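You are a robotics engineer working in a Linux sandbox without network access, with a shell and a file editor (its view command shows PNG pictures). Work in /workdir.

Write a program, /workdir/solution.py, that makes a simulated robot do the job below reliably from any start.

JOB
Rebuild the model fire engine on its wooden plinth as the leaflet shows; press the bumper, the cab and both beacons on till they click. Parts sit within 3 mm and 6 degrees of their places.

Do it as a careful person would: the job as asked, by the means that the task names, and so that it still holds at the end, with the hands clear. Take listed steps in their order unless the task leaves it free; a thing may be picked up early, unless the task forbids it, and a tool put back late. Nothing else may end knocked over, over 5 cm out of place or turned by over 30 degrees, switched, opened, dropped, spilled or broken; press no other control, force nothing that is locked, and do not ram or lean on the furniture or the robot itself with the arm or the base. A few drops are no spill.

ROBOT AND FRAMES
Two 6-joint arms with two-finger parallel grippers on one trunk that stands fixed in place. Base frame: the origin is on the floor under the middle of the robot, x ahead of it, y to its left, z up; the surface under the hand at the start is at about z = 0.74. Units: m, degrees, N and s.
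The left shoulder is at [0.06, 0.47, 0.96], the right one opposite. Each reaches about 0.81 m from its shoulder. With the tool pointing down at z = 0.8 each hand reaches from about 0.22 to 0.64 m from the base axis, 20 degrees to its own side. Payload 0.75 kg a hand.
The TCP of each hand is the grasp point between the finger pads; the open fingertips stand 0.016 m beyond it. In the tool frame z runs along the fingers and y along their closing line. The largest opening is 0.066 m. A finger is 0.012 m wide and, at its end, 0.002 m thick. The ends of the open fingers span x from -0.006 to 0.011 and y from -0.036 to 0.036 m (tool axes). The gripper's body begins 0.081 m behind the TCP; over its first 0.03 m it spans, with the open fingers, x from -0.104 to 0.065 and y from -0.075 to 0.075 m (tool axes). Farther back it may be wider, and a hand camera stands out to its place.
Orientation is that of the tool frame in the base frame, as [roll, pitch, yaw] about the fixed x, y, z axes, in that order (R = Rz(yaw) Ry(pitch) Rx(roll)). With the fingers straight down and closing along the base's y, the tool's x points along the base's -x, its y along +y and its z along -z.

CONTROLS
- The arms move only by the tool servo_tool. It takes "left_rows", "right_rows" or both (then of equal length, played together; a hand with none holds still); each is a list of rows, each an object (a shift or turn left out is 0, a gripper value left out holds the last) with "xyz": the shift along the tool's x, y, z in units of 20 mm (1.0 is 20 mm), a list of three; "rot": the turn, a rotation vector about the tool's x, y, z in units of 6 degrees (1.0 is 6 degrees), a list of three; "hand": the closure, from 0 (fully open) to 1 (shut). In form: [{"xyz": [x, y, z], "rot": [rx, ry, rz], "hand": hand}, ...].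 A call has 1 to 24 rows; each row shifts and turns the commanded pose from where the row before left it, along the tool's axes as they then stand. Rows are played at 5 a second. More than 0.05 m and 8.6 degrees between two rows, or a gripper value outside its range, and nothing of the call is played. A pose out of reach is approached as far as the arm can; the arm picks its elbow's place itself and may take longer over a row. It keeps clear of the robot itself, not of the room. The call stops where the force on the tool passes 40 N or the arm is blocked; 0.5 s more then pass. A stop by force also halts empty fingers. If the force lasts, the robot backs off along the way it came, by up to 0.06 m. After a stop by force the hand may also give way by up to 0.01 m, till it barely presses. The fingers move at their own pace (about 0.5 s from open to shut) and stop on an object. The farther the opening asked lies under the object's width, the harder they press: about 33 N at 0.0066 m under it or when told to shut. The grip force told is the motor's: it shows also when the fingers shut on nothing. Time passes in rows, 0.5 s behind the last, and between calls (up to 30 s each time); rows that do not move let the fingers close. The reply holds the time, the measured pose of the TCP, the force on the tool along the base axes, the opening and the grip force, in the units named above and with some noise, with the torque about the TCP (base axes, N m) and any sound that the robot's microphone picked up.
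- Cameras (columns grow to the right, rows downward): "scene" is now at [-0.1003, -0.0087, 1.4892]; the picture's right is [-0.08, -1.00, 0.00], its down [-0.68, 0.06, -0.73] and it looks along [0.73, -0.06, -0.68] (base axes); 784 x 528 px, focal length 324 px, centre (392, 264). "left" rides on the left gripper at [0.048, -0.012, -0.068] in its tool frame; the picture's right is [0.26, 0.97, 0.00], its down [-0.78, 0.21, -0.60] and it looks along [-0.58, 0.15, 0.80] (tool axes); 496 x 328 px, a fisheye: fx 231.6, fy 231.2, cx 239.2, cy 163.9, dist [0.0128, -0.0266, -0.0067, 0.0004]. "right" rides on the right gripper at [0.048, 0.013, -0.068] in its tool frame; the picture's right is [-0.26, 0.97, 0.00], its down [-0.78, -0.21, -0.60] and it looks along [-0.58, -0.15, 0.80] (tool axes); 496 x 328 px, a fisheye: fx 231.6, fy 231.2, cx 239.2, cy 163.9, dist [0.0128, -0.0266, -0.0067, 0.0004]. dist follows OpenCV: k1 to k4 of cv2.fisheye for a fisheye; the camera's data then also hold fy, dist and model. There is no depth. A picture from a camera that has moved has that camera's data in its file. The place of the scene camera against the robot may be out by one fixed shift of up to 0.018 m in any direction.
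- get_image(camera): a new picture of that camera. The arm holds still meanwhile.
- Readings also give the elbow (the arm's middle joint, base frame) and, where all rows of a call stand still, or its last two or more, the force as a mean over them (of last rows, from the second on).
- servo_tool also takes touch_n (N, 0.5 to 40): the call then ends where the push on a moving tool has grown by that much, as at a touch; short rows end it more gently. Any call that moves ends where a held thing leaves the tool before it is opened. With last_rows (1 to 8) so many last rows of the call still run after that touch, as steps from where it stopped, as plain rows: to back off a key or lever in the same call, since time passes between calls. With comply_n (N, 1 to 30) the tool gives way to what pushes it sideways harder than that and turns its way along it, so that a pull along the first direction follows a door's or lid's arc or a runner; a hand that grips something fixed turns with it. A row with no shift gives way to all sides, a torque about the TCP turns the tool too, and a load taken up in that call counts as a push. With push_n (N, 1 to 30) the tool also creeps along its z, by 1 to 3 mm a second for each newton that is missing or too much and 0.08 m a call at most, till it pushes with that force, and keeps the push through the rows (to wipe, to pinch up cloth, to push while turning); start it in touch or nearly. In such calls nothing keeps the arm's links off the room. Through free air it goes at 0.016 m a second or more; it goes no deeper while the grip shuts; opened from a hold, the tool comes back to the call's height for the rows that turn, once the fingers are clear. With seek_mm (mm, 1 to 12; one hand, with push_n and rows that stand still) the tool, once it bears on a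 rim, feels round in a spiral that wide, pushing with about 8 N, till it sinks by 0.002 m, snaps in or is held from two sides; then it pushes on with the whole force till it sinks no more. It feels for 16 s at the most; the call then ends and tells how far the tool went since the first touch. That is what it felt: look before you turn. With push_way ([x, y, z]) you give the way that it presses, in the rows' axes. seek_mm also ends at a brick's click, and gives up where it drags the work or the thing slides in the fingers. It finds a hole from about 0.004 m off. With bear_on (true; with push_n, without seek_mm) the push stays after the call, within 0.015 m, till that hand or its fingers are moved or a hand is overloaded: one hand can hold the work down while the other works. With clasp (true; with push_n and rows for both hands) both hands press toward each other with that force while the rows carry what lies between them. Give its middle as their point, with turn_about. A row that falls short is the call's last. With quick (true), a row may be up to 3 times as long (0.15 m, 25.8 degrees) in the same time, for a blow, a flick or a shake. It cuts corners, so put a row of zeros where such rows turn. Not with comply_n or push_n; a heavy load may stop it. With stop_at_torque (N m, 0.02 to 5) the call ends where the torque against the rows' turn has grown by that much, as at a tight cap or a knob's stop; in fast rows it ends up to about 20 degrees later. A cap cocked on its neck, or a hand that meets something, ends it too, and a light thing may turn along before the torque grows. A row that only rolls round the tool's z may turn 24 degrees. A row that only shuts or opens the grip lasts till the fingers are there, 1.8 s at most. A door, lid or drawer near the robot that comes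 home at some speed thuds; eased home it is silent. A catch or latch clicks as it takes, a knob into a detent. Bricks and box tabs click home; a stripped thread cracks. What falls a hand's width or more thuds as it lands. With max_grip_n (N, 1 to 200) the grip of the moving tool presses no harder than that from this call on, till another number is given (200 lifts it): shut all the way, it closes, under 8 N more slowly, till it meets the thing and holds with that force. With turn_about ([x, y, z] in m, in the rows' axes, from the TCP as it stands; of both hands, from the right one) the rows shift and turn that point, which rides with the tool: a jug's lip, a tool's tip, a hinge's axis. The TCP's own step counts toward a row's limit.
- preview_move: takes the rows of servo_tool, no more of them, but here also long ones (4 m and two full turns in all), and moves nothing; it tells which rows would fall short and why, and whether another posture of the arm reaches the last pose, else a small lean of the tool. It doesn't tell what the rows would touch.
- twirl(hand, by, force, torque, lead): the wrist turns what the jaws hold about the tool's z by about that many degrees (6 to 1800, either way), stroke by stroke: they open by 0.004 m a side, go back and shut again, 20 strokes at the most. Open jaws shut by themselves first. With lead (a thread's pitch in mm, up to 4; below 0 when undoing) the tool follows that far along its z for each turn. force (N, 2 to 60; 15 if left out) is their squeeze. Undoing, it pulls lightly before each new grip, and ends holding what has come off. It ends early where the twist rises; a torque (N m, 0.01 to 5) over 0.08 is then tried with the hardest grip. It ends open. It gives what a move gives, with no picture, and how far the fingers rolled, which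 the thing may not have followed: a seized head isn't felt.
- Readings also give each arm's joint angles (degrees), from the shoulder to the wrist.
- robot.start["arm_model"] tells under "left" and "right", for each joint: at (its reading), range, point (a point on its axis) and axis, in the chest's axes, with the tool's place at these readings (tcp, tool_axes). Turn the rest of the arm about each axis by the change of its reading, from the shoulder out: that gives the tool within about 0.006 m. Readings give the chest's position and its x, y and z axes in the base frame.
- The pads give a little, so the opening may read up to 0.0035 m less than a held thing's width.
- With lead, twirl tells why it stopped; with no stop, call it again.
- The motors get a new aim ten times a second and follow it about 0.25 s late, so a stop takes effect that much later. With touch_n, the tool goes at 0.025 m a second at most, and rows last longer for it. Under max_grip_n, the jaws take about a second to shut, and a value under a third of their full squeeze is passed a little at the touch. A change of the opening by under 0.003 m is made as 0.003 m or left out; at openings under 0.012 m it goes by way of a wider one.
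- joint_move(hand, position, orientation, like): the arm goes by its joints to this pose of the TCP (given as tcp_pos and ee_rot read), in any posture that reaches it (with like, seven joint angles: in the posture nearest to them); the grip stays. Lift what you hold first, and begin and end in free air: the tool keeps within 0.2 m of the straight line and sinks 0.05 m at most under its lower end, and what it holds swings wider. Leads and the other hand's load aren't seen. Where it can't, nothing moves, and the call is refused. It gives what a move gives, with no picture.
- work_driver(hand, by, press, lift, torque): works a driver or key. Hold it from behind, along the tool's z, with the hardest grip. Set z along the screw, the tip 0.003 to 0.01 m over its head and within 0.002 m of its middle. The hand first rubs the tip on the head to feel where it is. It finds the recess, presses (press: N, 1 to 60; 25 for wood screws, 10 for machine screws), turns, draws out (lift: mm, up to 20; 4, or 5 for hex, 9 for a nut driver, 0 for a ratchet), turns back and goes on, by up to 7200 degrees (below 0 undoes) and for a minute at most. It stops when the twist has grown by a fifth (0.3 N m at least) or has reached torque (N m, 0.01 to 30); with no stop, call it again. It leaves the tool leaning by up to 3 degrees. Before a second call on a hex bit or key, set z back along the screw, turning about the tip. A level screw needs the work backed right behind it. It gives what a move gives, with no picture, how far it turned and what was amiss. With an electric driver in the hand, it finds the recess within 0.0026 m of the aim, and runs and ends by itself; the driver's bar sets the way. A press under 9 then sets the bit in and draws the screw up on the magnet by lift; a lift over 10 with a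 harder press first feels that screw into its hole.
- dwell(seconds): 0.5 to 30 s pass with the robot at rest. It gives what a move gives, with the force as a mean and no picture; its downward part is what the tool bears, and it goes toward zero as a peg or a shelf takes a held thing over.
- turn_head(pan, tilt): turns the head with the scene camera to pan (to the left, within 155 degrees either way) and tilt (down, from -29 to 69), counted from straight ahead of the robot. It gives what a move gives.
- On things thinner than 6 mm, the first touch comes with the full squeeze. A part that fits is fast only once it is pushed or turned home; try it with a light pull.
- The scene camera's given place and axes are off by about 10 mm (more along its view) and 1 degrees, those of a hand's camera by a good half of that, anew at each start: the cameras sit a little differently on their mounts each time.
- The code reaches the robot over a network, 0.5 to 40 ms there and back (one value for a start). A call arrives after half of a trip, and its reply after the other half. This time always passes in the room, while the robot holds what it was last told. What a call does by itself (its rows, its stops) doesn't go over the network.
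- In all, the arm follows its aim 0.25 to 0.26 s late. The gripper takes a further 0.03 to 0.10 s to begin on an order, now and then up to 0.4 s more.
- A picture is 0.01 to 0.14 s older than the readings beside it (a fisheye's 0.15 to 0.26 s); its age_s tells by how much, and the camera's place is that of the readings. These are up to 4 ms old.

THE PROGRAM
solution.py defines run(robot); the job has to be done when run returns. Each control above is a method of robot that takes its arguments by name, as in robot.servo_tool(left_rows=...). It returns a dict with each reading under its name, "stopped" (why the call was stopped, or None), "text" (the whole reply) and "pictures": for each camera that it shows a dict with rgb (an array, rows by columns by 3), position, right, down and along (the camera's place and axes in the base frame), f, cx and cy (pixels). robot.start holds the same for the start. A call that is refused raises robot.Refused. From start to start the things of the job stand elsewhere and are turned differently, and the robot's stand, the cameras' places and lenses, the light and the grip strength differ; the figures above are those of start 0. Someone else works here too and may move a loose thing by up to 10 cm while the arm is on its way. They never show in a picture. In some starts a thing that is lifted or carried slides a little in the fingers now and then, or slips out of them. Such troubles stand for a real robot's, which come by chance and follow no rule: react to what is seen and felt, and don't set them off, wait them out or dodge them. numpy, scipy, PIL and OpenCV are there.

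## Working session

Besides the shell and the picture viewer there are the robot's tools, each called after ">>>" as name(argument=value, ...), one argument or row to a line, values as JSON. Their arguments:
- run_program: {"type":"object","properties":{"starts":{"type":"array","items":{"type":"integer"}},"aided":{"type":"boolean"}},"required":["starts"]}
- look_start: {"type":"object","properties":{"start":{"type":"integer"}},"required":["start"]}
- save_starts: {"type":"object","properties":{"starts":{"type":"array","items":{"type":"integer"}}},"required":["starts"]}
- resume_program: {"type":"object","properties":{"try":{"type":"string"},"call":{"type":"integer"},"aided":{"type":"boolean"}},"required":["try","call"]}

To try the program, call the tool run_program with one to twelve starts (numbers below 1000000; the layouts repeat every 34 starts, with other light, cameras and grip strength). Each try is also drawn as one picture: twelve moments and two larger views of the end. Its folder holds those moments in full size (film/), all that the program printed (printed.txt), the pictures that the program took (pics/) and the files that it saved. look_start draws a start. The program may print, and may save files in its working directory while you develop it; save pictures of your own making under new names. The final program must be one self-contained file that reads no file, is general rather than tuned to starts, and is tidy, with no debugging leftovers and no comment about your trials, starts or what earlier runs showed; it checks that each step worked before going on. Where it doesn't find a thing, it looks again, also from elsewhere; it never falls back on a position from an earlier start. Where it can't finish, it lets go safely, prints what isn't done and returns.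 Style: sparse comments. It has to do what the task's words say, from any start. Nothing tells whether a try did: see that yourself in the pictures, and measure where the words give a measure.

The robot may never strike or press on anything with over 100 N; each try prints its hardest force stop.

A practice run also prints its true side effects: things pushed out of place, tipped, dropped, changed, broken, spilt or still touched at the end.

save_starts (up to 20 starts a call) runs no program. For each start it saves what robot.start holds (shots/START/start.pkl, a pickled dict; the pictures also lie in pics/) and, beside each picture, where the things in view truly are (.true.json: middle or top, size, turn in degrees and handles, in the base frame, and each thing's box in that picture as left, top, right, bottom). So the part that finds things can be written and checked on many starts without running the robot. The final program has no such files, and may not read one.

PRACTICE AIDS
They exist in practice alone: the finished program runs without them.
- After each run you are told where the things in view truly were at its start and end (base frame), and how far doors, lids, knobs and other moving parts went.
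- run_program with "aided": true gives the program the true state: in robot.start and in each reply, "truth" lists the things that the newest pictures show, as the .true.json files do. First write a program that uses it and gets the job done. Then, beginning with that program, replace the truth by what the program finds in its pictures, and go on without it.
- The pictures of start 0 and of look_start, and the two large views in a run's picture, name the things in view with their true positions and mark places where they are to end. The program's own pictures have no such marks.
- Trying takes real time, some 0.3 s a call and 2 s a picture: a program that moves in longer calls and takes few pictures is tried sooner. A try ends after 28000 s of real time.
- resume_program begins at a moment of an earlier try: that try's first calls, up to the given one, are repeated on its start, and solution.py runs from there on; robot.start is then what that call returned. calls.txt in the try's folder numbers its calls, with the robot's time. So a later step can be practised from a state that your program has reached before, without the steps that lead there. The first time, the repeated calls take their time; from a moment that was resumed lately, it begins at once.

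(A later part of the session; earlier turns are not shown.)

```bash
cd /workdir; cat src/a_geom.py src/c_pic.py
```

```text
"""Builds the model fire engine on its plinth, step by step as the leaflet shows.

Lengths are in mm, angles in radians, poses are 4 x 4 matrices. The world frame lies in the
middle of the work board's top; the board's printed grid tells where a hand camera truly is.
"""
import itertools

import cv2
import numpy as np
from scipy.spatial import ConvexHull
from scipy.spatial.transform import Rotation

DEG = np.pi / 180
UP = np.array([0.0, 0.0, 1.0])


# Geometry

def rx(a):
    c, s = np.cos(a), np.sin(a)
    return np.array([[1, 0, 0], [0, c, -s], [0, s, c]])


def ry(a):
    c, s = np.cos(a), np.sin(a)
    return np.array([[c, 0, s], [0, 1, 0], [-s, 0, c]])


def rz(a):
    c, s = np.cos(a), np.sin(a)
    return np.array([[c, -s, 0], [s, c, 0], [0, 0, 1]])


def pose(p=(0, 0, 0), R=None):
    T = np.eye(4)
    T[:3, 3] = p
    if R is not None:
        T[:3, :3] = R
    return T


def inv(T):
    return pose(-T[:3, 3] @ T[:3, :3], T[:3, :3].T)


def apply(T, points):
    return np.asarray(points) @ T[:3, :3].T + T[:3, 3]


def turn(v):
    return cv2.Rodrigues(np.array(v, float))[0]


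def rotvec(R):
    v = np.array([R[2, 1] - R[1, 2], R[0, 2] - R[2, 0], R[1, 0] - R[0, 1]]) / 2
    s, c = np.linalg.norm(v), (np.trace(R) - 1) / 2
    if c < -0.9:
        return Rotation.from_matrix(R).as_rotvec()
    return v * (np.arctan2(s, c) / s if s > 1e-12 else 1.0)


def nudge(T, x):
    """T shifted by x[:3] and turned about its own origin by x[3:], both in world axes."""
    return pose(T[:3, 3] + x[:3], turn(x[3:]) @ T[:3, :3])


def offset(A, B):
    """The nudge that takes B to A."""
    return np.r_[A[:3, 3] - B[:3, 3], rotvec(A[:3, :3] @ B[:3, :3].T)]


def raised(T, dz):
    return pose(T[:3, 3] + UP * dz, T[:3, :3])


def unit(v):
    return v / np.maximum(np.linalg.norm(v, axis=-1, keepdims=True), 1e-12)


def wrap(a):
    return (a + np.pi) % (2 * np.pi) - np.pi


def spread(shift, angle):
    """Information matrix of a pose that is known to these mm and degrees."""
    return np.diag(np.r_[np.ones(3) * shift, np.ones(3) * angle * DEG] ** -2.0)


def thinned(n, most):
    return np.unique(np.linspace(0, n - 1, min(n, most)).astype(int))


class Shape:
    """A union of convex solids, each given as (paint, corner points[, paint of its top])."""

    def __init__(self, solids, step=1.0):
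        self.solids = solids
        self.planes, self.paints, edges = [], [], []
        for number, (paint, points, *top) in enumerate(solids):
            hull = ConvexHull(points)
            eq = hull.equations
            same = (np.abs(eq[:, None] - eq[None]).max(2) < 1e-5).argmax(1)
            planes = eq[np.unique(same)]
            self.planes.append(planes)
            self.paints.append(np.where(planes[:, 2] > 0.7, top[0] if top else paint, paint))
            for i, j in itertools.product(range(len(eq)), range(3)):
                k = hull.neighbors[i, j]
                if i < k and same[i] != same[k]:
                    a, b = np.delete(hull.simplices[i], j)
                    edges.append((number, a, b, eq[i, :3], eq[k, :3]))
        self.low = np.array([s[1].min(0) for s in solids])
        self.high = np.array([s[1].max(0) for s in solids])
        corners = np.vstack([s[1] for s in solids])
        self.corners = corners[ConvexHull(corners).vertices]
        self.middle = (self.low.min(0) + self.high.max(0)) / 2
        self.size = self.high.max(0) - self.low.min(0)
        self.radius = np.linalg.norm(self.corners - self.middle, axis=1).max()
        self.sample_edges(edges, step)
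        self.aspects = {}

    def sample_edges(self, edges, step):
        rows = []
        for number, a, b, n1, n2 in edges:
            p, q = self.solids[number][1][[a, b]]
            length = np.linalg.norm(q - p)
            count = int(np.ceil(length / step - 0.2))
            rows += [np.r_[p + (q - p) * t, (q - p) / length, n1, n2, length / count, number, a, b, t]
                     for t in (np.arange(count) + 0.5) / max(count, 1)]
        rows = np.array(rows)
        p, n1, n2 = rows[:, :3], rows[:, 6:9], rows[:, 9:12]
        own = np.array([s[0] for s in self.solids])[rows[:, 13].astype(int)]
        keep = self.paint_at(p + 0.02 * (n1 + n2)) < 0
        first, second = self.paint_at(p + 0.02 * (n1 - n2)), self.paint_at(p + 0.02 * (n2 - n1))
        keep &= (first != own) & (second != own)
        self.edges = rows[keep]

    def paint_at(self, points):
        paint = np.full(len(points), -1)
        for solid, planes, low, high in zip(self.solids, self.planes, self.low, self.high):
            i = np.flatnonzero(((points > low) & (points < high)).all(1))
            paint[i[(points[i] @ planes[:, :3].T + planes[:, 3] < 0).all(1)]] = solid[0]
        return paint

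    def distance(self, points, within):
        """How far the points lie outside the shape, told up to 'within'."""
        best = np.full(len(points), float(within))
        near = np.flatnonzero((np.abs(points - self.middle) < self.size / 2 + within).all(1))
        for planes, low, high in zip(self.planes, self.low, self.high) if len(near) else ():
            p = points[near]
            box = np.maximum(low - p, p - high)
            i = np.flatnonzero(box.max(1) < within)
            if len(i):
                gap = (p[i] @ planes[:, :3].T + planes[:, 3]).max(1)
                gap = np.where(gap > 0, np.maximum(gap, np.linalg.norm(np.maximum(box[i], 0), axis=1)), gap)
                best[near[i]] = np.minimum(best[near[i]], gap)
        return best

    def cast(self, eye, rays):
        """Depth, paint and normal where unit rays from the eye first meet the shape."""
        depth, paint, normal = np.full(len(rays), np.inf), np.full(len(rays), -1), np.zeros((len(rays), 3))
        to = (self.low + self.high) / 2 - eye
        slack = (to ** 2).sum(1) - ((self.high - self.low) ** 2).sum(1) / 4
        near = (rays @ to.T >= np.sqrt(np.maximum(slack, 0))) | (slack < 0)
        for k in np.flatnonzero(near.any(0)):
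            i, planes = np.flatnonzero(near[:, k]), self.planes[k]
            slope = rays[i] @ planes[:, :3].T + 1e-12
            t = -(planes[:, :3] @ eye + planes[:, 3]) / slope
            entry = np.where(slope < 0, t, -np.inf)
            face, first = entry.argmax(1), entry.max(1)
            hit = (first > 0) & (first < np.where(slope > 0, t, np.inf).min(1)) & (first < depth[i])
            i, face = i[hit], face[hit]
            depth[i], paint[i], normal[i] = first[hit], self.paints[k][face], planes[face, :3]
        return depth, paint, normal

    def hides(self, eye, points):
        d = points - eye
        length = np.linalg.norm(d, axis=1)
        return self.cast(eye, d / length[:, None])[0] < length - 0.3

    def outline(self, eye, most):
        """The edge samples that show from the eye, and whether each lies on a contour."""
        e = self.edges
        sight = unit(eye - e[:, :3])
        a, b = (sight * e[:, 6:9]).sum(1), (sight * e[:, 9:12]).sum(1)
        contour = a * b < 0
        crease = ((e[:, 6:9] * e[:, 9:12]).sum(1) < 0.6) & (np.minimum(a, b) > 0)
        i = np.flatnonzero(contour | crease)
        i = i[thinned(len(i), 2 * most)]
        i = i[~self.hides(eye, e[i, :3] + 0.05 * (e[i, 6:9] + e[i, 9:12]))]
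        return e[i], contour[i]


# Pictures

BOARD = np.array([170.0, 440.0])
TABLE = -8.0
PITCH = 20.0


def sample(image, uv):
    """The image's values at these pixels, interpolated."""
    flat = uv.reshape(-1, 2).astype(np.float32)
    n = len(flat)
    padded = np.zeros((n // 1000 + 1, 1000, 2), np.float32)
    padded.reshape(-1, 2)[:n] = flat
    values = cv2.remap(image, padded, None, cv2.INTER_LINEAR, borderMode=cv2.BORDER_REPLICATE)
    return values.reshape(-1, *image.shape[2:])[:n].reshape(uv.shape[:-1] + image.shape[2:])


def blur(image, sigma):
    return cv2.GaussianBlur(image, (0, 0), sigma)


def grown(mask, by):
    kernel = cv2.getStructuringElement(cv2.MORPH_ELLIPSE, (2 * abs(by) + 1,) * 2)
    return (cv2.dilate if by > 0 else cv2.erode)(mask.astype(np.uint8), kernel) > 0


class Picture:
    def __init__(self, data):
        self.rgb = np.asarray(data["rgb"], np.float32)
        self.f = np.array([data["f"], data.get("fy", data["f"])])
        self.centre = np.array([data["cx"], data["cy"]])
        self.dist = data["dist"] if data.get("model") == "fisheye" else None
        u, _, v = np.linalg.svd(np.stack([data["right"], data["down"], data["along"]], 1))
        self.told = pose(1000 * np.array(data["position"]), u @ v)
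        self.T = self.told
        self.smooth = blur(self.rgb, 0.7)
        h, w = self.rgb.shape[:2]
        self.pixels = np.stack(np.meshgrid(np.arange(w), np.arange(h)), 2).astype(np.float32)
        self.free = np.zeros((h, w), bool)
        self.free[3:-3, 3:-3] = True
        if self.dist is not None:
            self.free &= np.linalg.norm(self.pixels - [w / 2, h / 2], axis=2) < 0.475 * w
        soft = blur(self.rgb, 1.5)
        self.green = (soft[..., 1] > 1.12 * soft[..., 0]) & (soft[..., 1] > np.maximum(soft[..., 2], 20))

    def bend(self, t):
        k, s = self.dist, t * t
        return 1 + s * (k[0] + s * (k[1] + s * (k[2] + s * k[3])))

    def pixel(self, local):
        if self.dist is None:
            scale = 1 / np.maximum(local[..., 2], 1e-3)
        else:
            r = np.maximum(np.hypot(local[..., 0], local[..., 1]), 1e-9)
            t = np.minimum(np.arctan2(r, local[..., 2]), 1.3)
            scale = t * self.bend(t) / r
        return local[..., :2] * scale[..., None] * self.f + self.centre

    def ray(self, uv):
        xy = (uv - self.centre) / self.f
        if self.dist is None:
            return unit(np.concatenate([xy, np.ones_like(xy[..., :1])], -1))
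        t = r = np.clip(np.linalg.norm(xy, axis=-1, keepdims=True), 1e-9, 1.15)
        for _ in range(6):
            t = r / self.bend(t)
        return np.concatenate([unit(xy) * np.sin(t), np.cos(t)], -1)

    def project(self, points):
        return self.pixel(apply(inv(self.T), points))

    def on_level(self, uv, z=0.0):
        d = self.ray(uv) @ self.T[:3, :3].T
        return self.T[:3, 3] + d * ((z - self.T[2, 3]) / np.minimum(d[..., 2:], -1e-3))

    def shows(self, uv):
        h, w = self.free.shape
        return self.free[np.clip(np.rint(uv[..., 1]).astype(int), 0, h - 1),
                         np.clip(np.rint(uv[..., 0]).astype(int), 0, w - 1)]

    def fill(self, mask, local):
        """Marks what the convex hull of these camera-frame points covers."""
        local = local[local[:, 2] > 0]
        if len(local) >= 4:
            pairs = np.array(list(itertools.combinations(local, 2)))
            t = np.linspace(0, 1, 6)[:, None, None]
            uv = self.pixel(pairs[:, 0] * t + pairs[:, 1] * (1 - t)).reshape(-1, 2)
            cv2.fillConvexPoly(mask, cv2.convexHull(np.rint(uv * 8).astype(np.int32)), 1, shift=3)


def grid_marks(pic):
    """Points on the board's printed lines: their rays, the normals of their planes of sight, weights."""
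    region = grown(grown(pic.green, 1), -4) & pic.free
    if region.sum() < 1500:
        return None
    g = blur(np.log(pic.rgb.sum(2) + 10), 1.25)
    gx, gy, xx, xy, yy = (cv2.Sobel(g, cv2.CV_32F, i, j) / (8 if i + j == 1 else 4)
                          for i, j in ((1, 0), (0, 1), (2, 0), (1, 1), (0, 2)))
    ridge = np.maximum(np.hypot((xx - yy) / 2, xy) - (xx + yy) / 2, 0)
    angle = 0.5 * np.arctan2(blur(-2 * xy * ridge, 2.5), blur((yy - xx) * ridge, 2.5))
    nx, ny = np.cos(angle), np.sin(angle)
    curve = -(xx * nx * nx + 2 * xy * nx * ny + yy * ny * ny)
    along = xx * ny * ny - 2 * xy * nx * ny + yy * nx * nx
    floor = max(0.003, 4.5 * np.median(np.abs(along[region])))
    shift = (gx * nx + gy * ny) / np.maximum(curve, 1e-6)
    m = region & (np.abs(shift) < 0.55) & (curve > floor)
    if m.sum() < 150:
        return None
    uv = pic.pixels[m] + shift[m, None] * np.c_[nx[m], ny[m]]
    rays = pic.ray(uv)
    return rays, unit(np.cross(rays, pic.ray(uv + np.c_[-ny[m], nx[m]]))), np.minimum(curve[m] / floor - 0.7, 4.0)


def grid_axes(normals, R):
    lean = np.abs(normals @ R.T)[:, :2]
    return 1 - lean.argmin(1), lean.min(1)


def fit_grid(pic, marks, T, prior, scales=(4, 3, 2, 1.5, 1, 0.7, 0.5, 0.5)):
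    """The camera pose near T that lays the marks on the grid, its information, and the share that fits."""
    rays, normals, weight = marks
    axis, lean = grid_axes(normals, T[:3, :3])
    use = (lean < 0.15) & (rays @ T[2, :3] < -0.3)
    rays, axis, weight = rays[use], axis[use], weight[use]
    if len(rays) < 120:
        return T, np.zeros((6, 6)), 0.0
    i, start = np.arange(len(rays)), T
    for scale in scales:
        d = rays @ T[:3, :3].T
        t = -T[2, 3] / np.minimum(d[:, 2], -0.05)
        x = (T[:3, 3] + d * t[:, None])[i, axis]
        across = np.zeros_like(d)
        across[i, axis], across[:, 2] = 1, d[i, axis] * t / T[2, 3]
        zoom = pic.f[0] / (t * np.linalg.norm(across, axis=1))
        J = np.c_[across, np.cross(d * t[:, None], across)] * zoom[:, None]
        r = (x - np.round(x / PITCH) * PITCH) * zoom
        w = 0.1 * weight / (1 + (r / scale) ** 2) ** 2
        info = J.T @ (J * w[:, None])
        T = nudge(T, -np.linalg.solve(info + prior, J.T @ (w * r) + prior @ offset(T, start)))
    return T, info, float(weight[np.abs(r) < 0.8].sum() / weight.sum())


def find_grid(pic, marks, T):
    """As fit_grid, for a pose that may be several degrees and some grid cells out."""
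    rays, normals, weight = marks
    R = T[:3, :3]
    for scale in (0.15, 0.1, 0.07, 0.05, 0.04, 0.03, 0.03):
        m = normals @ R.T
        k = np.abs(m[:, :2]).argmin(1)
        r, J = m[np.arange(len(m)), k], np.cross(m, np.eye(3)[k])
        w = weight / (1 + (r / scale) ** 2) ** 2
        R = turn(-np.linalg.solve(J.T @ (J * w[:, None]) + np.eye(3), J.T @ (w * r))) @ R
    axis, lean = grid_axes(normals, R)
    use = np.flatnonzero((lean < 0.12) & (rays @ R[2] < -0.5))
    use = use[thinned(len(use), 1200)]
    heights = np.maximum(T[2, 3] + np.arange(-35, 35, 0.6), 30)
    best = (0, T)
    for tip in itertools.product((-0.024, -0.012, 0, 0.012, 0.024), repeat=2):
        tried = turn([*tip, 0]) @ R
        d = rays[use] @ tried.T
        waves = np.array([np.exp(2j * np.pi / PITCH * np.outer(heights, d[m, j] / -d[m, 2])) @ weight[use][m]
                          for j, m in ((0, axis[use] == 0), (1, axis[use] == 1))])
        k = np.abs(waves).sum(0).argmax()
        if np.abs(waves[:, k]).sum() > best[0]:
            phase = -np.angle(waves[:, k]) * PITCH / (2 * np.pi)
            xy = phase + np.round((T[:2, 3] - phase) / PITCH) * PITCH
            best = (np.abs(waves[:, k]).sum(), pose([*xy, heights[k]], tried))
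    found, info, share = fit_grid(pic, marks, best[1], spread(10, 3))
    return pose(found[:3, 3] + [*grid_cell(pic, marks, found), 0], found[:3, :3]), info, share


def grid_cell(pic, marks, T):
    """The shift by whole cells that suits the board's outline and its heavy lines."""
    rays, normals, weight = marks
    d = pic.ray(pic.pixels[2::4, 2::4]) @ T[:3, :3].T
    use = pic.free[2::4, 2::4] & (d[..., 2] < -0.35)
    ground = T[:2, 3] + d[use][:, :2] * (-T[2, 3] / d[use][:, 2:])
    green = grown(pic.green, -1)[2::4, 2::4][use]
    level = pic.smooth[2::4, 2::4][use].sum(1)
    bare = ~green & (level > 1.6 * np.median(level[green])) if green.any() else green
    axis, d = grid_axes(normals, T[:3, :3])[0], rays @ T[:3, :3].T
    lines = np.rint((T[:2, 3] + d[:, :2] * (-T[2, 3] / np.minimum(d[:, 2:], -0.05))) / PITCH).astype(int)
    heavy = [np.bincount(lines[axis == j, j] % 5, weight[axis == j] ** 2, 5) + 1 for j in (0, 1)]

    def merit(cell):
        inside = (np.abs(ground + PITCH * np.array(cell)) < BOARD).all(1)
        outline = -((green & ~inside).sum() + (bare & inside).sum()) / max(green.sum(), 100)
        return 10 * outline + sum(heavy[j][-cell[j] % 5] / heavy[j].sum() for j in (0, 1)) * 3 - 0.02 * np.dot(cell, cell)

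    return PITCH * np.array(max(itertools.product(range(-4, 5), repeat=2), key=merit))
```

```bash
cd /workdir; cat src/d_kin.py dev.py util.py prep.py crops.py
```

```text
# Arm kinematics, and how far the readings are from the truth

UPPER_ARM, FOREARM, HAND, CRANK = 305.94, 300.0, 199.7, 11.31 * DEG


def forward(shoulder, q):
    base = rz(q[0])
    fore = base @ ry(q[1] + q[2])
    R = fore @ rz(q[3]) @ ry(q[4]) @ rz(q[5])
    return pose(shoulder + base @ ry(q[1] + CRANK)[:, 2] * UPPER_ARM + fore[:, 2] * FOREARM + R[:, 2] * HAND, R)


def inverse(shoulder, T):
    """The joint angles for a tool pose, and the span from shoulder to wrist that it asks for."""
    d = T[:3, 3] - T[:3, 2] * HAND - shoulder
    span = np.linalg.norm(d)
    s = np.clip(span, 50, UPPER_ARM + FOREARM - 1e-3)
    swing = np.arctan2(d[1], d[0])
    lift = (np.arctan2(np.hypot(d[0], d[1]), d[2]) - CRANK
            - np.arccos((UPPER_ARM ** 2 + s * s - FOREARM ** 2) / (2 * UPPER_ARM * s)))
    elbow = np.pi + CRANK - np.arccos((UPPER_ARM ** 2 + FOREARM ** 2 - s * s) / (2 * UPPER_ARM * FOREARM))
    M = (rz(swing) @ ry(lift + elbow)).T @ T[:3, :3]
    wrist = np.arctan2(M[1, 2], M[0, 2]), np.arccos(np.clip(M[2, 2], -1, 1)), np.arctan2(M[2, 1], -M[2, 0])
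    return np.array([swing, lift, elbow, *wrist]), span


def gravity_load(q):
    """Gravity's torque on each joint, as a share of the shoulder's at full stretch."""
    fore = ry(q[1] + q[2])
    hand = fore @ rz(q[3]) @ ry(q[4])
    twist = 0.09 * np.cross(UP, hand[:, 2])
    elbow = 0.45 * fore[0, 2] + twist[1]
    return np.array([0, 0.61 * np.sin(q[1] + CRANK) + elbow, elbow, twist @ fore[:, 2], twist @ hand[:, 1], 0])


class Calibration:
    """A Kalman filter from joint readings to the hand camera's true pose.

    State: joint offsets, flex under gravity, the camera's mount, the arm's stand, and
    joint errors that hold only near the last posture seen.
    """
    SIGMA = np.r_[np.array([1, 1, 1, 2.5, 2.5, 2, 0, 0.7, 1.5, 1.5, 1.5, 0]) * DEG, 6, 6, 6, np.full(3, 1.2 * DEG),
                  25, 25, 6, np.array([0.3, 0.3, 1.5, 0.05, 0.08, 0.1, 0.15, 0.15, 0.1]) * DEG]
    LOCAL = slice(24, 30)

    def __init__(self, shoulder, mount, world_from_base):
        self.shoulder, self.mount = shoulder, mount
        self.stand = world_from_base @ pose(shoulder)
        self.x, self.P = np.zeros(30), np.diag(self.SIGMA ** 2 + 1e-14)
        self.last, self.sightings = np.zeros(6), 0

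    def nearness(self, q):
        return np.exp(-np.linalg.norm((q - self.last) / [0.5, 0.5, 0.5, 0.8, 0.8, 1.5]))

    def errors(self, q, x):
        return x[:6] + x[6:12] * gravity_load(q) + x[self.LOCAL]

    def model(self, q, x):
        tool = nudge(self.stand, x[18:24]) @ forward(np.zeros(3), q + self.errors(q, x))
        return tool @ nudge(self.mount, x[12:18])

    def state_at(self, q):
        fade = np.ones(30)
        fade[self.LOCAL] = self.nearness(q)
        P = self.P * np.outer(fade, fade) + np.diag((1 - fade ** 2) * self.SIGMA ** 2)
        return self.x * fade, P

    def camera(self, q):
        return self.model(q, np.r_[self.x[:24], self.x[self.LOCAL] * self.nearness(q)])

    def jacobian(self, q, x):
        T = self.model(q, x)
        return T, np.array([offset(self.model(q, x + d), T) for d in np.eye(30) * 1e-5]).T * 1e5

    def doubt(self, q):
        x, P = self.state_at(q)
        H = self.jacobian(q, x)[1]
        return H @ P @ H.T + np.linalg.inv(spread(0.1, 0.03))

    def learn(self, q, T, info):
        start, P = self.state_at(q)
        noise = np.linalg.inv(info + spread(1e3, 1e3)) + np.linalg.inv(spread(0.1, 0.04))
        x = start
        for _ in range(3 if self.sightings < 6 else 1):
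            guess, H = self.jacobian(q, x)
            gain = P @ H.T @ np.linalg.inv(H @ P @ H.T + noise)
            x = start + gain @ (offset(T, guess) + H @ (x - start))
        P = P - gain @ H @ P
        self.x, self.P, self.last = x, (P + P.T) / 2, q
        self.sightings += 1

    def joints(self, camera):
        """The readings at which the camera truly has this pose, and the span that takes."""
        tool = inv(nudge(self.stand, self.x[18:24])) @ camera @ inv(nudge(self.mount, self.x[12:18]))
        true, span = inverse(np.zeros(3), tool)
        q = true
        for _ in range(2):
            q = true - self.errors(q, np.r_[self.x[:24], self.x[self.LOCAL] * self.nearness(q)])
        return q, span
import os
os.environ['OPENBLAS_NUM_THREADS']='1'
import glob,pickle,sys,time,json
from util import montage,lastrun,loadlog
for f in sorted(glob.glob('/workdir/src/[a-w]_*.py')): exec(compile(open(f).read(),f,'exec'))
np.set_printoptions(suppress=True,linewidth=200,precision=2)
SHO={'left':np.array([60,470,960.]),'right':np.array([60,-470,960.])}
def readpose(r,h): return pose(1000*np.array(r[h+'_tcp_pos']),Rotation.from_euler('xyz',r[h+'_ee_rot'],degrees=True).as_matrix())
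def fmt(x): return str(np.r_[x[:3],x[3:]/DEG].round(2))
import json,pickle,numpy as np,cv2,glob,os
from scipy.spatial.transform import Rotation as Rot
def loadpic(path):
    d=json.load(open(path[:-4]+'.json'))
    d['rgb']=cv2.imread(path)[:,:,::-1].copy()
    for k in ('position','right','down','along'): d[k]=np.array(d[k],float)
    return d
def camR(p):
    R=np.stack([p['right'],p['down'],p['along']],1)
    U,_,V=np.linalg.svd(R); return U@V
def ray(p,uv):
    uv=np.atleast_2d(np.array(uv,float))
    x=(uv[:,0]-p['cx'])/p['f']; y=(uv[:,1]-p['cy'])/p.get('fy',p['f'])
    if p.get('model')=='fisheye':
        td=np.hypot(x,y); t=td.copy(); k=p['dist']
        for _ in range(10):
            t2=t*t; t=td/(1+t2*(k[0]+t2*(k[1]+t2*(k[2]+t2*k[3]))))
        s=np.sin(t)/np.maximum(td,1e-9)
        d=np.stack([x*s,y*s,np.cos(t)],1)
    else:
        d=np.stack([x,y,np.ones_like(x)],1); d/=np.linalg.norm(d,axis=1,keepdims=True)
    return d@camR(p).T
def onz(p,uv,z):
    d=ray(p,uv); return p['position']+d*((z-p['position'][2])/d[:,2])[:,None]
def montage(ims,cols,out,scale=1,labels=None,interp=cv2.INTER_CUBIC):
    ims=[cv2.resize(i,None,fx=scale,fy=scale,interpolation=interp) if scale!=1 else i.copy() for i in ims]
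    h=max(i.shape[0] for i in ims); w=max(i.shape[1] for i in ims)
    rows=(len(ims)+cols-1)//cols
    W=np.zeros((rows*h,cols*w,3),np.uint8)
    for k,i in enumerate(ims):
        i=np.ascontiguousarray(i)
        if labels is not None: cv2.putText(i,str(labels[k]),(3,14),0,0.5,(255,255,0),1)
        W[(k//cols)*h:(k//cols)*h+i.shape[0],(k%cols)*w:(k%cols)*w+i.shape[1]]=i
    cv2.imwrite(out,W[:,:,::-1])
def lastrun(k=-1): return sorted(glob.glob('/workdir/runs/*'))[k]
def loadlog(d=None):
    return pickle.load(open((d or lastrun())+'/log.pkl','rb'))
def pics(L):
    return [(e['tag'],c,p,e) for e in L for c,p in e['pictures'].items() if e['tag']!='start']
def proj(p,X):
    X=(np.atleast_2d(X)-p['position'])@camR(p)
    if p.get('model')=='fisheye':
        r=np.hypot(X[:,0],X[:,1]); t=np.arctan2(r,X[:,2]); t2=t*t; k=p['dist']
        s=t*(1+t2*(k[0]+t2*(k[1]+t2*(k[2]+t2*k[3]))))/np.maximum(r,1e-9)
    else: s=1/X[:,2]
    return np.stack([X[:,0]*s*p['f']+p['cx'],X[:,1]*s*p.get('fy',p['f'])+p['cy']],1)
from dev import *
def prep(run,verbose=False):
    L=loadlog(run); TT=[t for e in L for t in e.get('truth') or []]
    B=[t for t in TT if 'board' in t['name']]
    ch=[t for t in TT if 'chassis' in t['name']][0]
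    if B: B=pose([*np.array(B[0]['centre'][:2])*1000,748],rz((B[0]['yaw']+90)*DEG))
    else: B=pose([ch['centre'][0]*1000-72,ch['centre'][1]*1000,748],rz((ch['yaw']+90)*DEG))
    out=[]; cal={}; truth={}
    for i,e in enumerate(L):
        if 'time' in e: last=e
        for t in e.get('truth') or []:
            k=t['name']
            if 'beacon' in k:
                ks=[n for n in truth if 'beacon' in n and np.hypot(*(np.array(truth[n]['centre'])-t['centre'])[:2])<0.005]
                k=ks[0] if ks else 'amber beacon %d'%sum('beacon' in n for n in truth)
            truth[k]=t
        if e['tag']=='start': continue
        for h,d in e['pictures'].items():
            if h=='scene': continue
            pic=Picture(d); Tr=readpose(last,h)
            if h not in cal: cal[h]=Calibration(SHO[h],inv(readpose(L[0],h))@Picture(L[0]['pictures'][h]).told,inv(B))
            c=cal[h]; q=inverse(SHO[h],Tr)[0]; T0=c.camera(q); m=grid_marks(pic); share=0; T=T0
            if m is not None:
                C=c.doubt(q); wide=np.sqrt(np.diag(C)[:3].max())>3
                T,info,share=find_grid(pic,m,T0) if wide else fit_grid(pic,m,T0,np.linalg.inv(C)/4)
                d6=offset(T,T0); maha=d6@np.linalg.solve(C+np.linalg.inv(info+spread(1e3,1e3)),d6)
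                if share>0.7 and maha<60: c.learn(q,T,info)
                else: T=T0
                if verbose: print(i,h[0],e['tag'][:16].ljust(16),'W' if wide else ' ',len(m[0]),'%.2f'%share,'maha %.1f'%maha,fmt(d6))
            out.append(dict(run=run,i=i,h=h,tag=e['tag'],data=d,T=c.camera(q),share=share,q=q,width=last[h+'_gripper_width']*1000,truth=dict(truth),B=B,Tr=Tr))
    for o in out: o['mount']=nudge(cal[o['h']].mount,cal[o['h']].x[12:18]); o['mount0']=cal[o['h']].mount
    for h,c in cal.items(): print(run,h,'off',c.x[:6]/DEG,'flex',c.x[7:11]/DEG,'mount',fmt(c.x[12:18]),'stand',fmt(c.x[18:24]),'n',c.sightings,sum(o['h']==h for o in out))
    pickle.dump(out,open(run+'/views.pkl','wb'))
if __name__=='__main__':
    for r in sys.argv[2:]: prep(r,sys.argv[1]=='v')
from util import *
import sys
def crops(runs,name,half=45,sc=2.7,n=8):
    out=[]
    for d in runs:
        for t,c,p,e in pics(loadlog(d)):
            if t.split('|')[0]!=name: continue
            T=[x for x in e['truth'] if x['name']==name]
            if not T: continue
            u,v=min((proj(p,x['centre'])[0] for x in T),key=lambda b:abs(b[0]-240)+abs(b[1]-164))
            if name.endswith(' boom'): u,v=240,155
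            im=cv2.getRectSubPix(p['rgb'],(2*half,2*half),(float(u),float(v)))[::-1,::-1]
            im=(255*(im/255.)**0.75).astype(np.uint8)
            out.append(cv2.resize(im,(244,244),interpolation=cv2.INTER_CUBIC))
    out=out[:n]
    return out+[np.zeros((244,244,3),np.uint8)]*(n-len(out))
if __name__=='__main__':
    R=['runs/007_start17','runs/007_start23']
    A=crops(R,'front bumper',100)+crops(R[::-1],'headlight panel',60)+crops(R,'siren',42)+crops(R,'cab interior',85)+crops(R[::-1],'fire engine cab',100)+crops(R,'amber beacon',40,n=5)+crops(R,'brass bell',40,n=1)+crops(R,'engine cover',60,n=2)
    montage(A,8,'v/a.png')
    A=crops(R,'engine cover',60)+crops(R,'tool locker',110)+crops(R[::-1],'yellow ladder',120)+crops(R,'boom cradle',60)+crops(R,'boom turret',70)+crops(R,'rescue basket',60)
    montage(A,8,'v/b.png')
```

```bash
cd /workdir; cat src/x_base.py src/x3.py src/x4.py; cat mk.sh; python prep.py v runs/007_start17 runs/008_start8 runs/008_start2 2>&1 | grep -v "^[0-9]* l .*xxx" | awk 'NR<8 || /runs/ || / W /' | head -70
```

```text
import numpy as np, time, pickle
from scipy.spatial.transform import Rotation as Rot
UPPER, FORE, HAND, BEND = 0.30594, 0.300, 0.1997, np.radians(11.31)
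def rx(a): c,s=np.cos(a),np.sin(a); return np.array([[1,0,0],[0,c,-s],[0,s,c]])
def ry(a): c,s=np.cos(a),np.sin(a); return np.array([[c,0,s],[0,1,0],[-s,0,c]])
def rz(a): c,s=np.cos(a),np.sin(a); return np.array([[c,-s,0],[s,c,0],[0,0,1]])
def orient(heading,lean):
    return rz(np.radians(heading))@ry(np.pi-np.radians(lean))
SH={'left':np.array([0.06,0.47,0.96]),'right':np.array([0.06,-0.47,0.96])}
def fk(h,q):
    a,s,e,r,w,t=q
    R1=rz(a); el=SH[h]+R1@ry(s+BEND)@[0,0,UPPER]
    R3=R1@ry(s+e); wr=el+R3@[0,0,FORE]
    R=R3@rz(r)@ry(w)@rz(t)
    return wr+R[:,2]*HAND,R
def ik(h,p,R):
    d=p-R[:,2]*HAND-SH[h]; L=np.linalg.norm(d)
    Lc=min(L,UPPER+FORE-1e-6)
    a=np.arctan2(d[1],d[0]); el=np.arctan2(np.hypot(d[0],d[1]),d[2])
    s=el-np.arccos(np.clip((UPPER**2+Lc*Lc-FORE**2)/(2*UPPER*Lc),-1,1))-BEND
    e=np.pi-np.arccos((UPPER**2+FORE**2-Lc*Lc)/(2*UPPER*FORE))+BEND
    M=(rz(a)@ry(s+e)).T@R
    return np.array([a,s,e,np.arctan2(M[1,2],M[0,2]),np.arccos(np.clip(M[2,2],-1,1)),np.arctan2(M[2,1],-M[2,0])]),L
class Bot:
    def __init__(s,robot):
        s.robot=robot; s.r=robot.start; s.log=[]; s.n=0
        s.cmd={h:s.pose(h) for h in SH}
        s.truth={}
        s.note(s.r,'start')
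    def note(s,r,tag):
        if 'time' in r: s.r=r
        for t in r.get('truth',[]) or []:
            s.truth[t['name']]=t
        d={k:v for k,v in r.items() if k not in('arm_model',)}
        d['tag']=tag; d['cmd']=dict(s.cmd); s.log.append(d)
        return r
    def save(s): pickle.dump(s.log,open('log.pkl','wb'))
    def pose(s,h): return np.array(s.r[h+'_tcp_pos']),Rot.from_euler('xyz',s.r[h+'_ee_rot'],degrees=True).as_matrix()
    def play(s,h,poses,hand=None,tag='',**kw):
        for i in range(0,len(poses),24):
            rows=[]; p0,R0=s.cmd[h]
            for p,R in poses[i:i+24]:
                row={'xyz':(R0.T@(p-p0)/0.02).tolist(),'rot':(Rot.from_matrix(R0.T@R).as_rotvec(degrees=True)/6).tolist()}
                if hand is not None: row['hand']=hand
                rows.append(row); p0,R0=p,R
            s.cmd[h]=(p0,R0)
            r=s.note(s.robot.servo_tool(**{h+'_rows':rows},**kw),tag)
            if r['stopped']:
                print('stopped',tag,r['stopped']); s.cmd[h]=s.pose(h); break
        return s.r
    def path(s,h,p1,R1,step=0.04,turn=8):
        p0,R0=s.cmd[h]; t0=ik(h,p0,R0)[0][5]; t1=ik(h,p1,R1)[0][5]
        def at(u):
            p=p0+(p1-p0)*u; z=R0[:,2]*(1-u)+R1[:,2]*u; z/=np.linalg.norm(z)
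            x=np.cross([0,1,0],z); x/=np.linalg.norm(x); R=np.stack([x,np.cross(z,x),z],1)
            return p,R@rz(t0+(t1-t0)*u-ik(h,p,R)[0][5])
        n=max(1,int(np.ceil(np.linalg.norm(p1-p0)/step)))
        while True:
            P=[at(i/n) for i in range(n+1)]
            if max(np.degrees(Rot.from_matrix(a[1].T@b[1]).magnitude()) for a,b in zip(P,P[1:]))<=turn: return P[1:]
            n+=1
    def go(s,h,p,R,hold=0,step=0.04,**kw):
        P=s.path(h,np.array(p,float),R,step)
        return s.play(h,P+[P[-1]]*hold,**kw)
    def reach(s,h,p,R,n=1,**kw):
        p=np.array(p,float); p0,R0=s.cmd[h]; pm,Rm=s.pose(h)
        s.go(h,p+(p0-pm)*0.5,R,**kw)
        for i in range(n):
            pm,Rm=s.pose(h); p0,R0=s.cmd[h]
            s.go(h,p0+p-pm,R@Rm.T@R0,hold=1,**kw)
    def pic(s,cam,tag=''):
        return s.note(s.robot.get_image(camera=cam),tag)['pictures'][cam]
CAM={'left':np.array([0.048,-0.012,-0.068]),'right':np.array([0.048,0.013,-0.068])}
def viewpose(h,c,hd,lean,d,zmin):
    for dl in (0,-8,8,-16,16,-24,24,-32,-40):
        l=lean+dl
        if abs(l)>30: continue
        R=orient(hd,l); ax=np.array([-0.58,0.15*(1 if h=='left' else -1),0.8]); dd=d
        while True:
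            p=c-R@(CAM[h]+ax*dd)
            if p[2]>=zmin: break
            dd+=0.003
        q,L=ik(h,p,R)
        far=max((p+R@[x,y,-0.09])[0] for x in(-0.11,0.07) for y in (-0.08,0.08))
        if L<0.575 and abs(q[5])<np.radians(168) and (far<0.67 or p[1]>0.3 or p[1]<-0.4) and q[4]<np.radians(120): return p,R
def run(robot):
    b=Bot(robot)
    home={'left':[0.3,0.45,1.0],'right':[0.3,-0.45,1.0]}
    for h in home: b.go(h,home[h],orient(0,0))
    b.pic('scene','scene')
    for h in home: b.pic(h,'home')
    T=dict(b.truth)
    for h in ('left','right'):
        jobs=[]
        for n,t in T.items():
            if 'board' in n: continue
            c=np.array(t['centre']); top=t['foot_top_z'][1]; u=rz(np.radians(t['yaw']))[:,0]
            cs=[c]
            if 'chassis' in n: cs=[c+u*s+[0,0,dz] for s,dz in ((-0.14,0),(-0.07,0.01),(0.02,0.02),(0.12,0.02))]
            if n.endswith(' boom'): cs=[c+u*0.07,c-u*0.07]
            for c in cs:
                if (c[1]>-0.04)==(h=='left'): jobs.append((n,c,t['yaw'],top))
        for n,c,yaw,top in jobs:
            V=[]
            big='chassis' in n or n=='fire engine cab'
            for a,l in ((20,0),(110,0),(200,0),(290,0),(65,25),(245,25),(155,25),(335,25)):
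                if (n.endswith(' boom') or 'beacon' in n or 'bell' in n) and a not in(20,110,290,65,245): continue
                v=viewpose(h,c,yaw+a,l,0.15 if big else 0.105,top+0.03 if big else max(top+0.02,0.785))
                if v: V.append((ik(h,*v)[0][5],v,a,l))
            V.sort(key=lambda v:v[0])
            if abs(ik(h,*b.cmd[h])[0][5]-V[-1][0])<abs(ik(h,*b.cmd[h])[0][5]-V[0][0]) if V else False: V=V[::-1]
            for k,(_,(p,R),a,l) in enumerate(V):
                p0,R0=b.cmd[h]; zt=0.875 if k==0 else max(p[2],p0[2])+0.025
                P=b.path(h,np.r_[p0[:2],max(zt,p0[2])],R0); b.cmd[h]=P[-1]
                P+=b.path(h,np.r_[p[:2],max(zt,p[2])],R); b.cmd[h]=P[-1]
                P+=b.path(h,p,R,0.015); b.cmd[h]=(p0,R0)
                b.play(h,P+[P[-1]],tag='mv')
                b.pic(h,'%s|%d|%d'%(n,a,l))
        b.go(h,np.r_[b.cmd[h][0][:2],0.92],b.cmd[h][1])
        b.go(h,home[h],orient(0,0))
    b.save()
def run(robot):
    b=Bot(robot); rng=np.random.default_rng(0)
    home={'left':[0.3,0.45,1.0],'right':[0.3,-0.45,1.0]}
    for h in home: b.go(h,home[h],orient(0,0))
    for h,sg in (('left',1),('right',-1)):
        b.go(h,[0.5,0.35*sg,0.9],orient(-20*sg,-10))
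        for hand in (0,0.25,0.5,0.7,0.85,1.0,0):
            b.play(h,[b.cmd[h]]*3,hand=hand,tag='grip'); b.pic(h,'fing%.2f'%hand)
        for p,hd,l in (([0.3,0.35,0.88],0,0),([0.3,0.1,0.88],-90,0),([0.42,0.0,0.9],-50,20),([0.5,0.1,0.88],-40,0),([0.5,0.05,0.9],140+25,-25),([0.5,0.15,0.88],50,20),([0.6,0.35,0.85],0,10)):
            p=np.array(p)*[1,sg,1]; R=orient(hd*sg,l); q=ik(h,p,R)[0]
            b.go(h,p,R,hold=1); b.pic(h,'cal')
            for k,(d,hold) in enumerate(((-1,0),(1,1),(-1,1),(1,0))):
                b.play(h,[fk(h,q+np.radians(3)*d*np.array([1,-0.7,0.7,1,1,1])*np.sign(1))]*1+[fk(h,q+np.radians(0.01)*d*np.array([1,-0.7,0.7,1,1,1]))]*0,tag='pre')
                b.play(h,[fk(h,q+np.radians(a)*d*np.array([1,-0.7,0.7,1,1,1])) for a in (1.5,0)+(0,)*hold],tag='fric%d_%d'%(d,hold))
        b.go(h,home[h],orient(0,0))
    b.save()
#!/bin/bash
cd /workdir; cat $(for f in "$@"; do echo src/$f.py; done) > solution.py
4 l home             W 891 0.85 maha 2.5 [ 25.15  18.31 -13.34   0.38   2.42  -1.81]
5 r home             W 1367 0.98 maha 1.1 [ 3.11  6.51 -3.3  -1.88  1.57  1.75]
7 l fire engine chas W 2432 0.87 maha 2.2 [-16.1  -11.76   4.47   1.12   0.16   0.16]
9 l fire engine chas W 1946 0.97 maha 1.8 [ 0.43 -3.91  0.06  0.53 -0.43  0.22]
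11 l fire engine chas   3078 0.96 maha 2.0 [ 0.18  0.95 -1.52 -0.09 -0.19  0.12]
13 l fire engine chas   2576 0.96 maha 3.0 [-2.36 -1.08  0.78  0.31  0.04  0.  ]
15 l fire engine chas   2204 0.88 maha 1.3 [-0.13 -0.38  0.85  0.02 -0.11  0.19]
152 r fire engine chas W 828 0.73 maha 42.0 [ 74.16   3.92 -12.17  -5.18  -0.14  -2.07]
154 r fire engine chas W 1396 0.96 maha 361.9 [58.78 14.18 -5.02  0.74  0.15  0.31]
156 r fire engine chas W 1142 0.97 maha 191.2 [61.31 24.06  3.77  2.46  0.84 -1.5 ]
158 r fire engine chas W 1447 0.93 maha 126.2 [85.14 39.27 -6.49  3.48  0.17 -0.16]
160 r fire engine chas W 1717 0.96 maha 614.5 [-76.95  17.98 -15.36   5.17   3.27   1.19]
162 r fire engine chas W 1948 0.82 maha 342.4 [-79.48  22.79  -7.58   3.92  -0.96   0.36]
164 r fire engine chas W 1946 0.97 maha 310.4 [-59.76  37.22  -6.2    3.96   0.99  -0.05]
166 r fire engine chas W 2190 0.96 maha 209.3 [-46.77  37.4  -10.14   3.64  -0.5   -0.15]
168 r fire engine chas W 2259 0.99 maha 115.8 [-29.17  23.48   4.06   2.4    0.28  -1.77]
170 r fire engine chas W 1970 0.97 maha 531.9 [69.42 15.12 -5.1   0.63  0.09 -0.24]
174 r fire engine chas W 1558 0.95 maha 1175.8 [82.89 -2.89 -2.24  1.77  3.26 -0.05]
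176 r fire engine chas W 1243 0.56 maha 307.8 [79.67 12.23 -7.04  1.96  7.16  0.37]
178 r tool locker|20|0 W 3660 0.96 maha 440.3 [-59.22  14.46  -3.98   4.06   1.41  -1.25]
180 r tool locker|65|2 W 2559 0.95 maha 192.5 [-57.14   6.79   1.54   2.93   1.78  -0.84]
182 r tool locker|155| W 2726 0.97 maha 186.8 [-30.18   4.4    7.85   2.65   0.49  -1.6 ]
184 r tool locker|110| W 3528 0.98 maha 149.9 [-31.95  -6.11  -2.33   0.38   1.07  -1.37]
186 r tool locker|200| W 3071 0.96 maha 129.5 [-12.85  22.38  -7.19   0.45  -3.09  -1.22]
188 r tool locker|245| W 1794 0.85 maha 147.6 [-18.31  30.18   2.96   1.31  -2.12  -3.58]
190 r tool locker|290| W 2785 0.95 maha 342.6 [-40.02  41.96  -8.07   4.3   -2.59  -1.19]
192 r tool locker|335| W 3474 0.95 maha 435.8 [-56.53  31.05  -7.68   5.18  -0.62  -0.87]
194 r yellow ladder|65 W 1768 0.94 maha 699.9 [-61.15  33.86 -13.52   6.19   0.13   0.18]
196 r yellow ladder|33 W 1666 0.96 maha 196.4 [-21.09  40.64   0.42   2.31  -2.18  -2.95]
198 r yellow ladder|29 W 2611 0.96 maha 126.5 [-16.87  21.93   2.73   0.56  -2.12  -3.46]
202 r yellow ladder|20 W 2040 0.97 maha 375.2 [-44.09   3.77   2.86   2.2    1.43  -0.45]
204 r boom cradle|200| W 4430 0.98 maha 654.4 [-65.57   1.99  -3.35   3.55   2.6   -1.24]
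206 r boom cradle|245| W 2224 0.94 maha 81.9 [37.49 -4.38  2.79  2.24  2.84 -0.97]
208 r boom cradle|335| W 3081 0.96 maha 136.7 [-35.77   1.2    8.71   2.25   1.83  -1.39]
212 r boom cradle|20|0 W 4211 0.98 maha 120.5 [-23.92  24.96  -6.65   1.6   -2.92  -1.22]
214 r boom cradle|65|2 W 3500 0.97 maha 169.2 [-30.68  30.5    4.02   1.68  -1.66  -3.56]
216 r boom cradle|110| W 4649 0.98 maha 378.8 [-55.73  34.41  -8.15   5.26  -1.14  -1.33]
218 r boom cradle|155| W 4487 0.99 maha 521.5 [-68.57  15.92  -9.82   5.75   1.34  -0.52]
220 r boom turret|245| W 3763 0.97 maha 317.3 [-65.28  11.64  -6.71   5.46   0.94  -1.13]
222 r boom turret|155| W 2366 0.93 maha 118.1 [-26.28  22.69   7.18   0.58  -1.59  -3.78]
224 r boom turret|200| W 3164 0.95 maha 207.3 [-50.47  29.99  -3.87   4.18  -1.78  -1.69]
226 r boom turret|110| W 2794 0.97 maha 77.6 [-19.24  17.08  -3.67   0.77  -3.15  -1.76]
228 r boom turret|20|0 W 3176 0.98 maha 373.3 [-31.66 -15.71   0.6   -0.34   0.9   -1.75]
230 r boom turret|65|2 W 2217 0.93 maha 205.9 [-40.53 -10.44  11.06   0.88   4.45  -2.68]
232 r boom turret|335| W 2615 0.98 maha 319.0 [-61.25  -9.86   5.08   2.15   2.73  -1.69]
234 r boom turret|290| W 3485 0.99 maha 344.9 [-63.04  -3.14  -0.66   3.39   2.18  -1.76]
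236 r main boom|20|0   W 3151 0.98 maha 1306.0 [-60.96 -12.21  -1.9    1.32   3.49  -0.89]
240 r main boom|110|0  W 3983 0.97 maha 79.3 [-34.24   7.8   -4.3    0.37  -0.59  -0.95]
242 r main boom|245|25 W 1627 0.96 maha 134.5 [76.93 34.44 -0.02  3.97  0.48 -2.42]
244 r main boom|290|0  W 2526 0.94 maha 97.5 [19.58 15.93 -9.05  5.16  2.79 -0.78]
246 r rescue basket|33 W 4291 0.96 maha 426.1 [-72.76  10.55  -4.79   4.8    1.94  -1.6 ]
248 r rescue basket|24 W 2746 0.97 maha 152.4 [-38.93  23.75   6.37   1.14  -1.23  -3.79]
250 r rescue basket|29 W 4188 0.97 maha 289.4 [-63.49  25.71  -6.36   5.08  -0.26  -1.61]
252 r rescue basket|20 W 3673 0.96 maha 87.3 [-30.64  20.13  -4.65   1.72  -2.41  -1.49]
256 r rescue basket|15 W 2702 0.89 maha 745.4 [-42.76 -13.77   9.89   1.78   2.88  -0.28]
259 r rescue basket|65 W 2552 0.96 maha 1090.5 [-68.25 -15.08   6.54   1.09   0.59   0.04]
261 r rescue basket|20 W 4287 0.98 maha 763.0 [-74.64  -8.51  -1.17   1.45   1.9   -0.36]
runs/007_start17 left off [-0.33  0.01  0.37  2.06  0.62 -0.26] flex [ 0.29 -1.56 -0.23 -0.42] mount [-3.44  1.42  4.49 -0.83 -0.7  -0.15] stand [ 5.99  2.28 -0.07  0.3  -0.21 -0.82] n 72 72
runs/007_start17 right off [-1.39 -0.03 -2.   -3.17  4.07 -2.43] flex [ 0.18 -0.11 -1.    0.02] mount [18.54 17.84 17.81 -0.94  1.13 -3.02] stand [30.28 20.45  6.42 -0.27 -0.22 -3.15] n 4 56
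5 l fing0.00         W 1679 0.71 maha 15.1 [13.58 23.28  1.14 -8.29  2.64 -3.41]
7 l fing0.25         W 1665 0.63 maha 129.2 [-15.79  27.57  -6.34  -7.1   -3.82   0.73]
9 l fing0.50         W 1542 0.79 maha 25.9 [-10.01   9.19  -0.75  -2.3   -2.49   0.2 ]
19 l cal              W 2196 0.99 maha 69.4 [ -7.53 -22.31   1.43   4.3   -1.6   -1.53]
29 l cal              W 3253 0.98 maha 53.6 [  0.59 -27.13   1.72   1.85  -4.14  -0.54]
39 l cal              W 1132 0.96 maha 1205.6 [ 87.75  -3.39 -13.43   1.94  -3.16   0.76]
59 l cal              W 2825 0.95 maha 155.4 [  5.69 -19.63 -10.66   3.8    9.47  -0.86]
70 l cal              W 2574 0.98 maha 233.9 [ -6.2  -25.14 -10.77  11.2    0.71   1.69]
80 l cal              W 706 1.00 maha 169.1 [ -4.36 -26.    -7.32   5.57   1.39   0.4 ]
92 r fing0.00         W 3956 0.98 maha 1.1 [ 5.23 -0.57 -3.44  0.71  2.31  1.3 ]
106 r cal              W 4584 0.97 maha 1.2 [ 1.3   1.46 -2.69 -0.36 -0.06  0.14]
```

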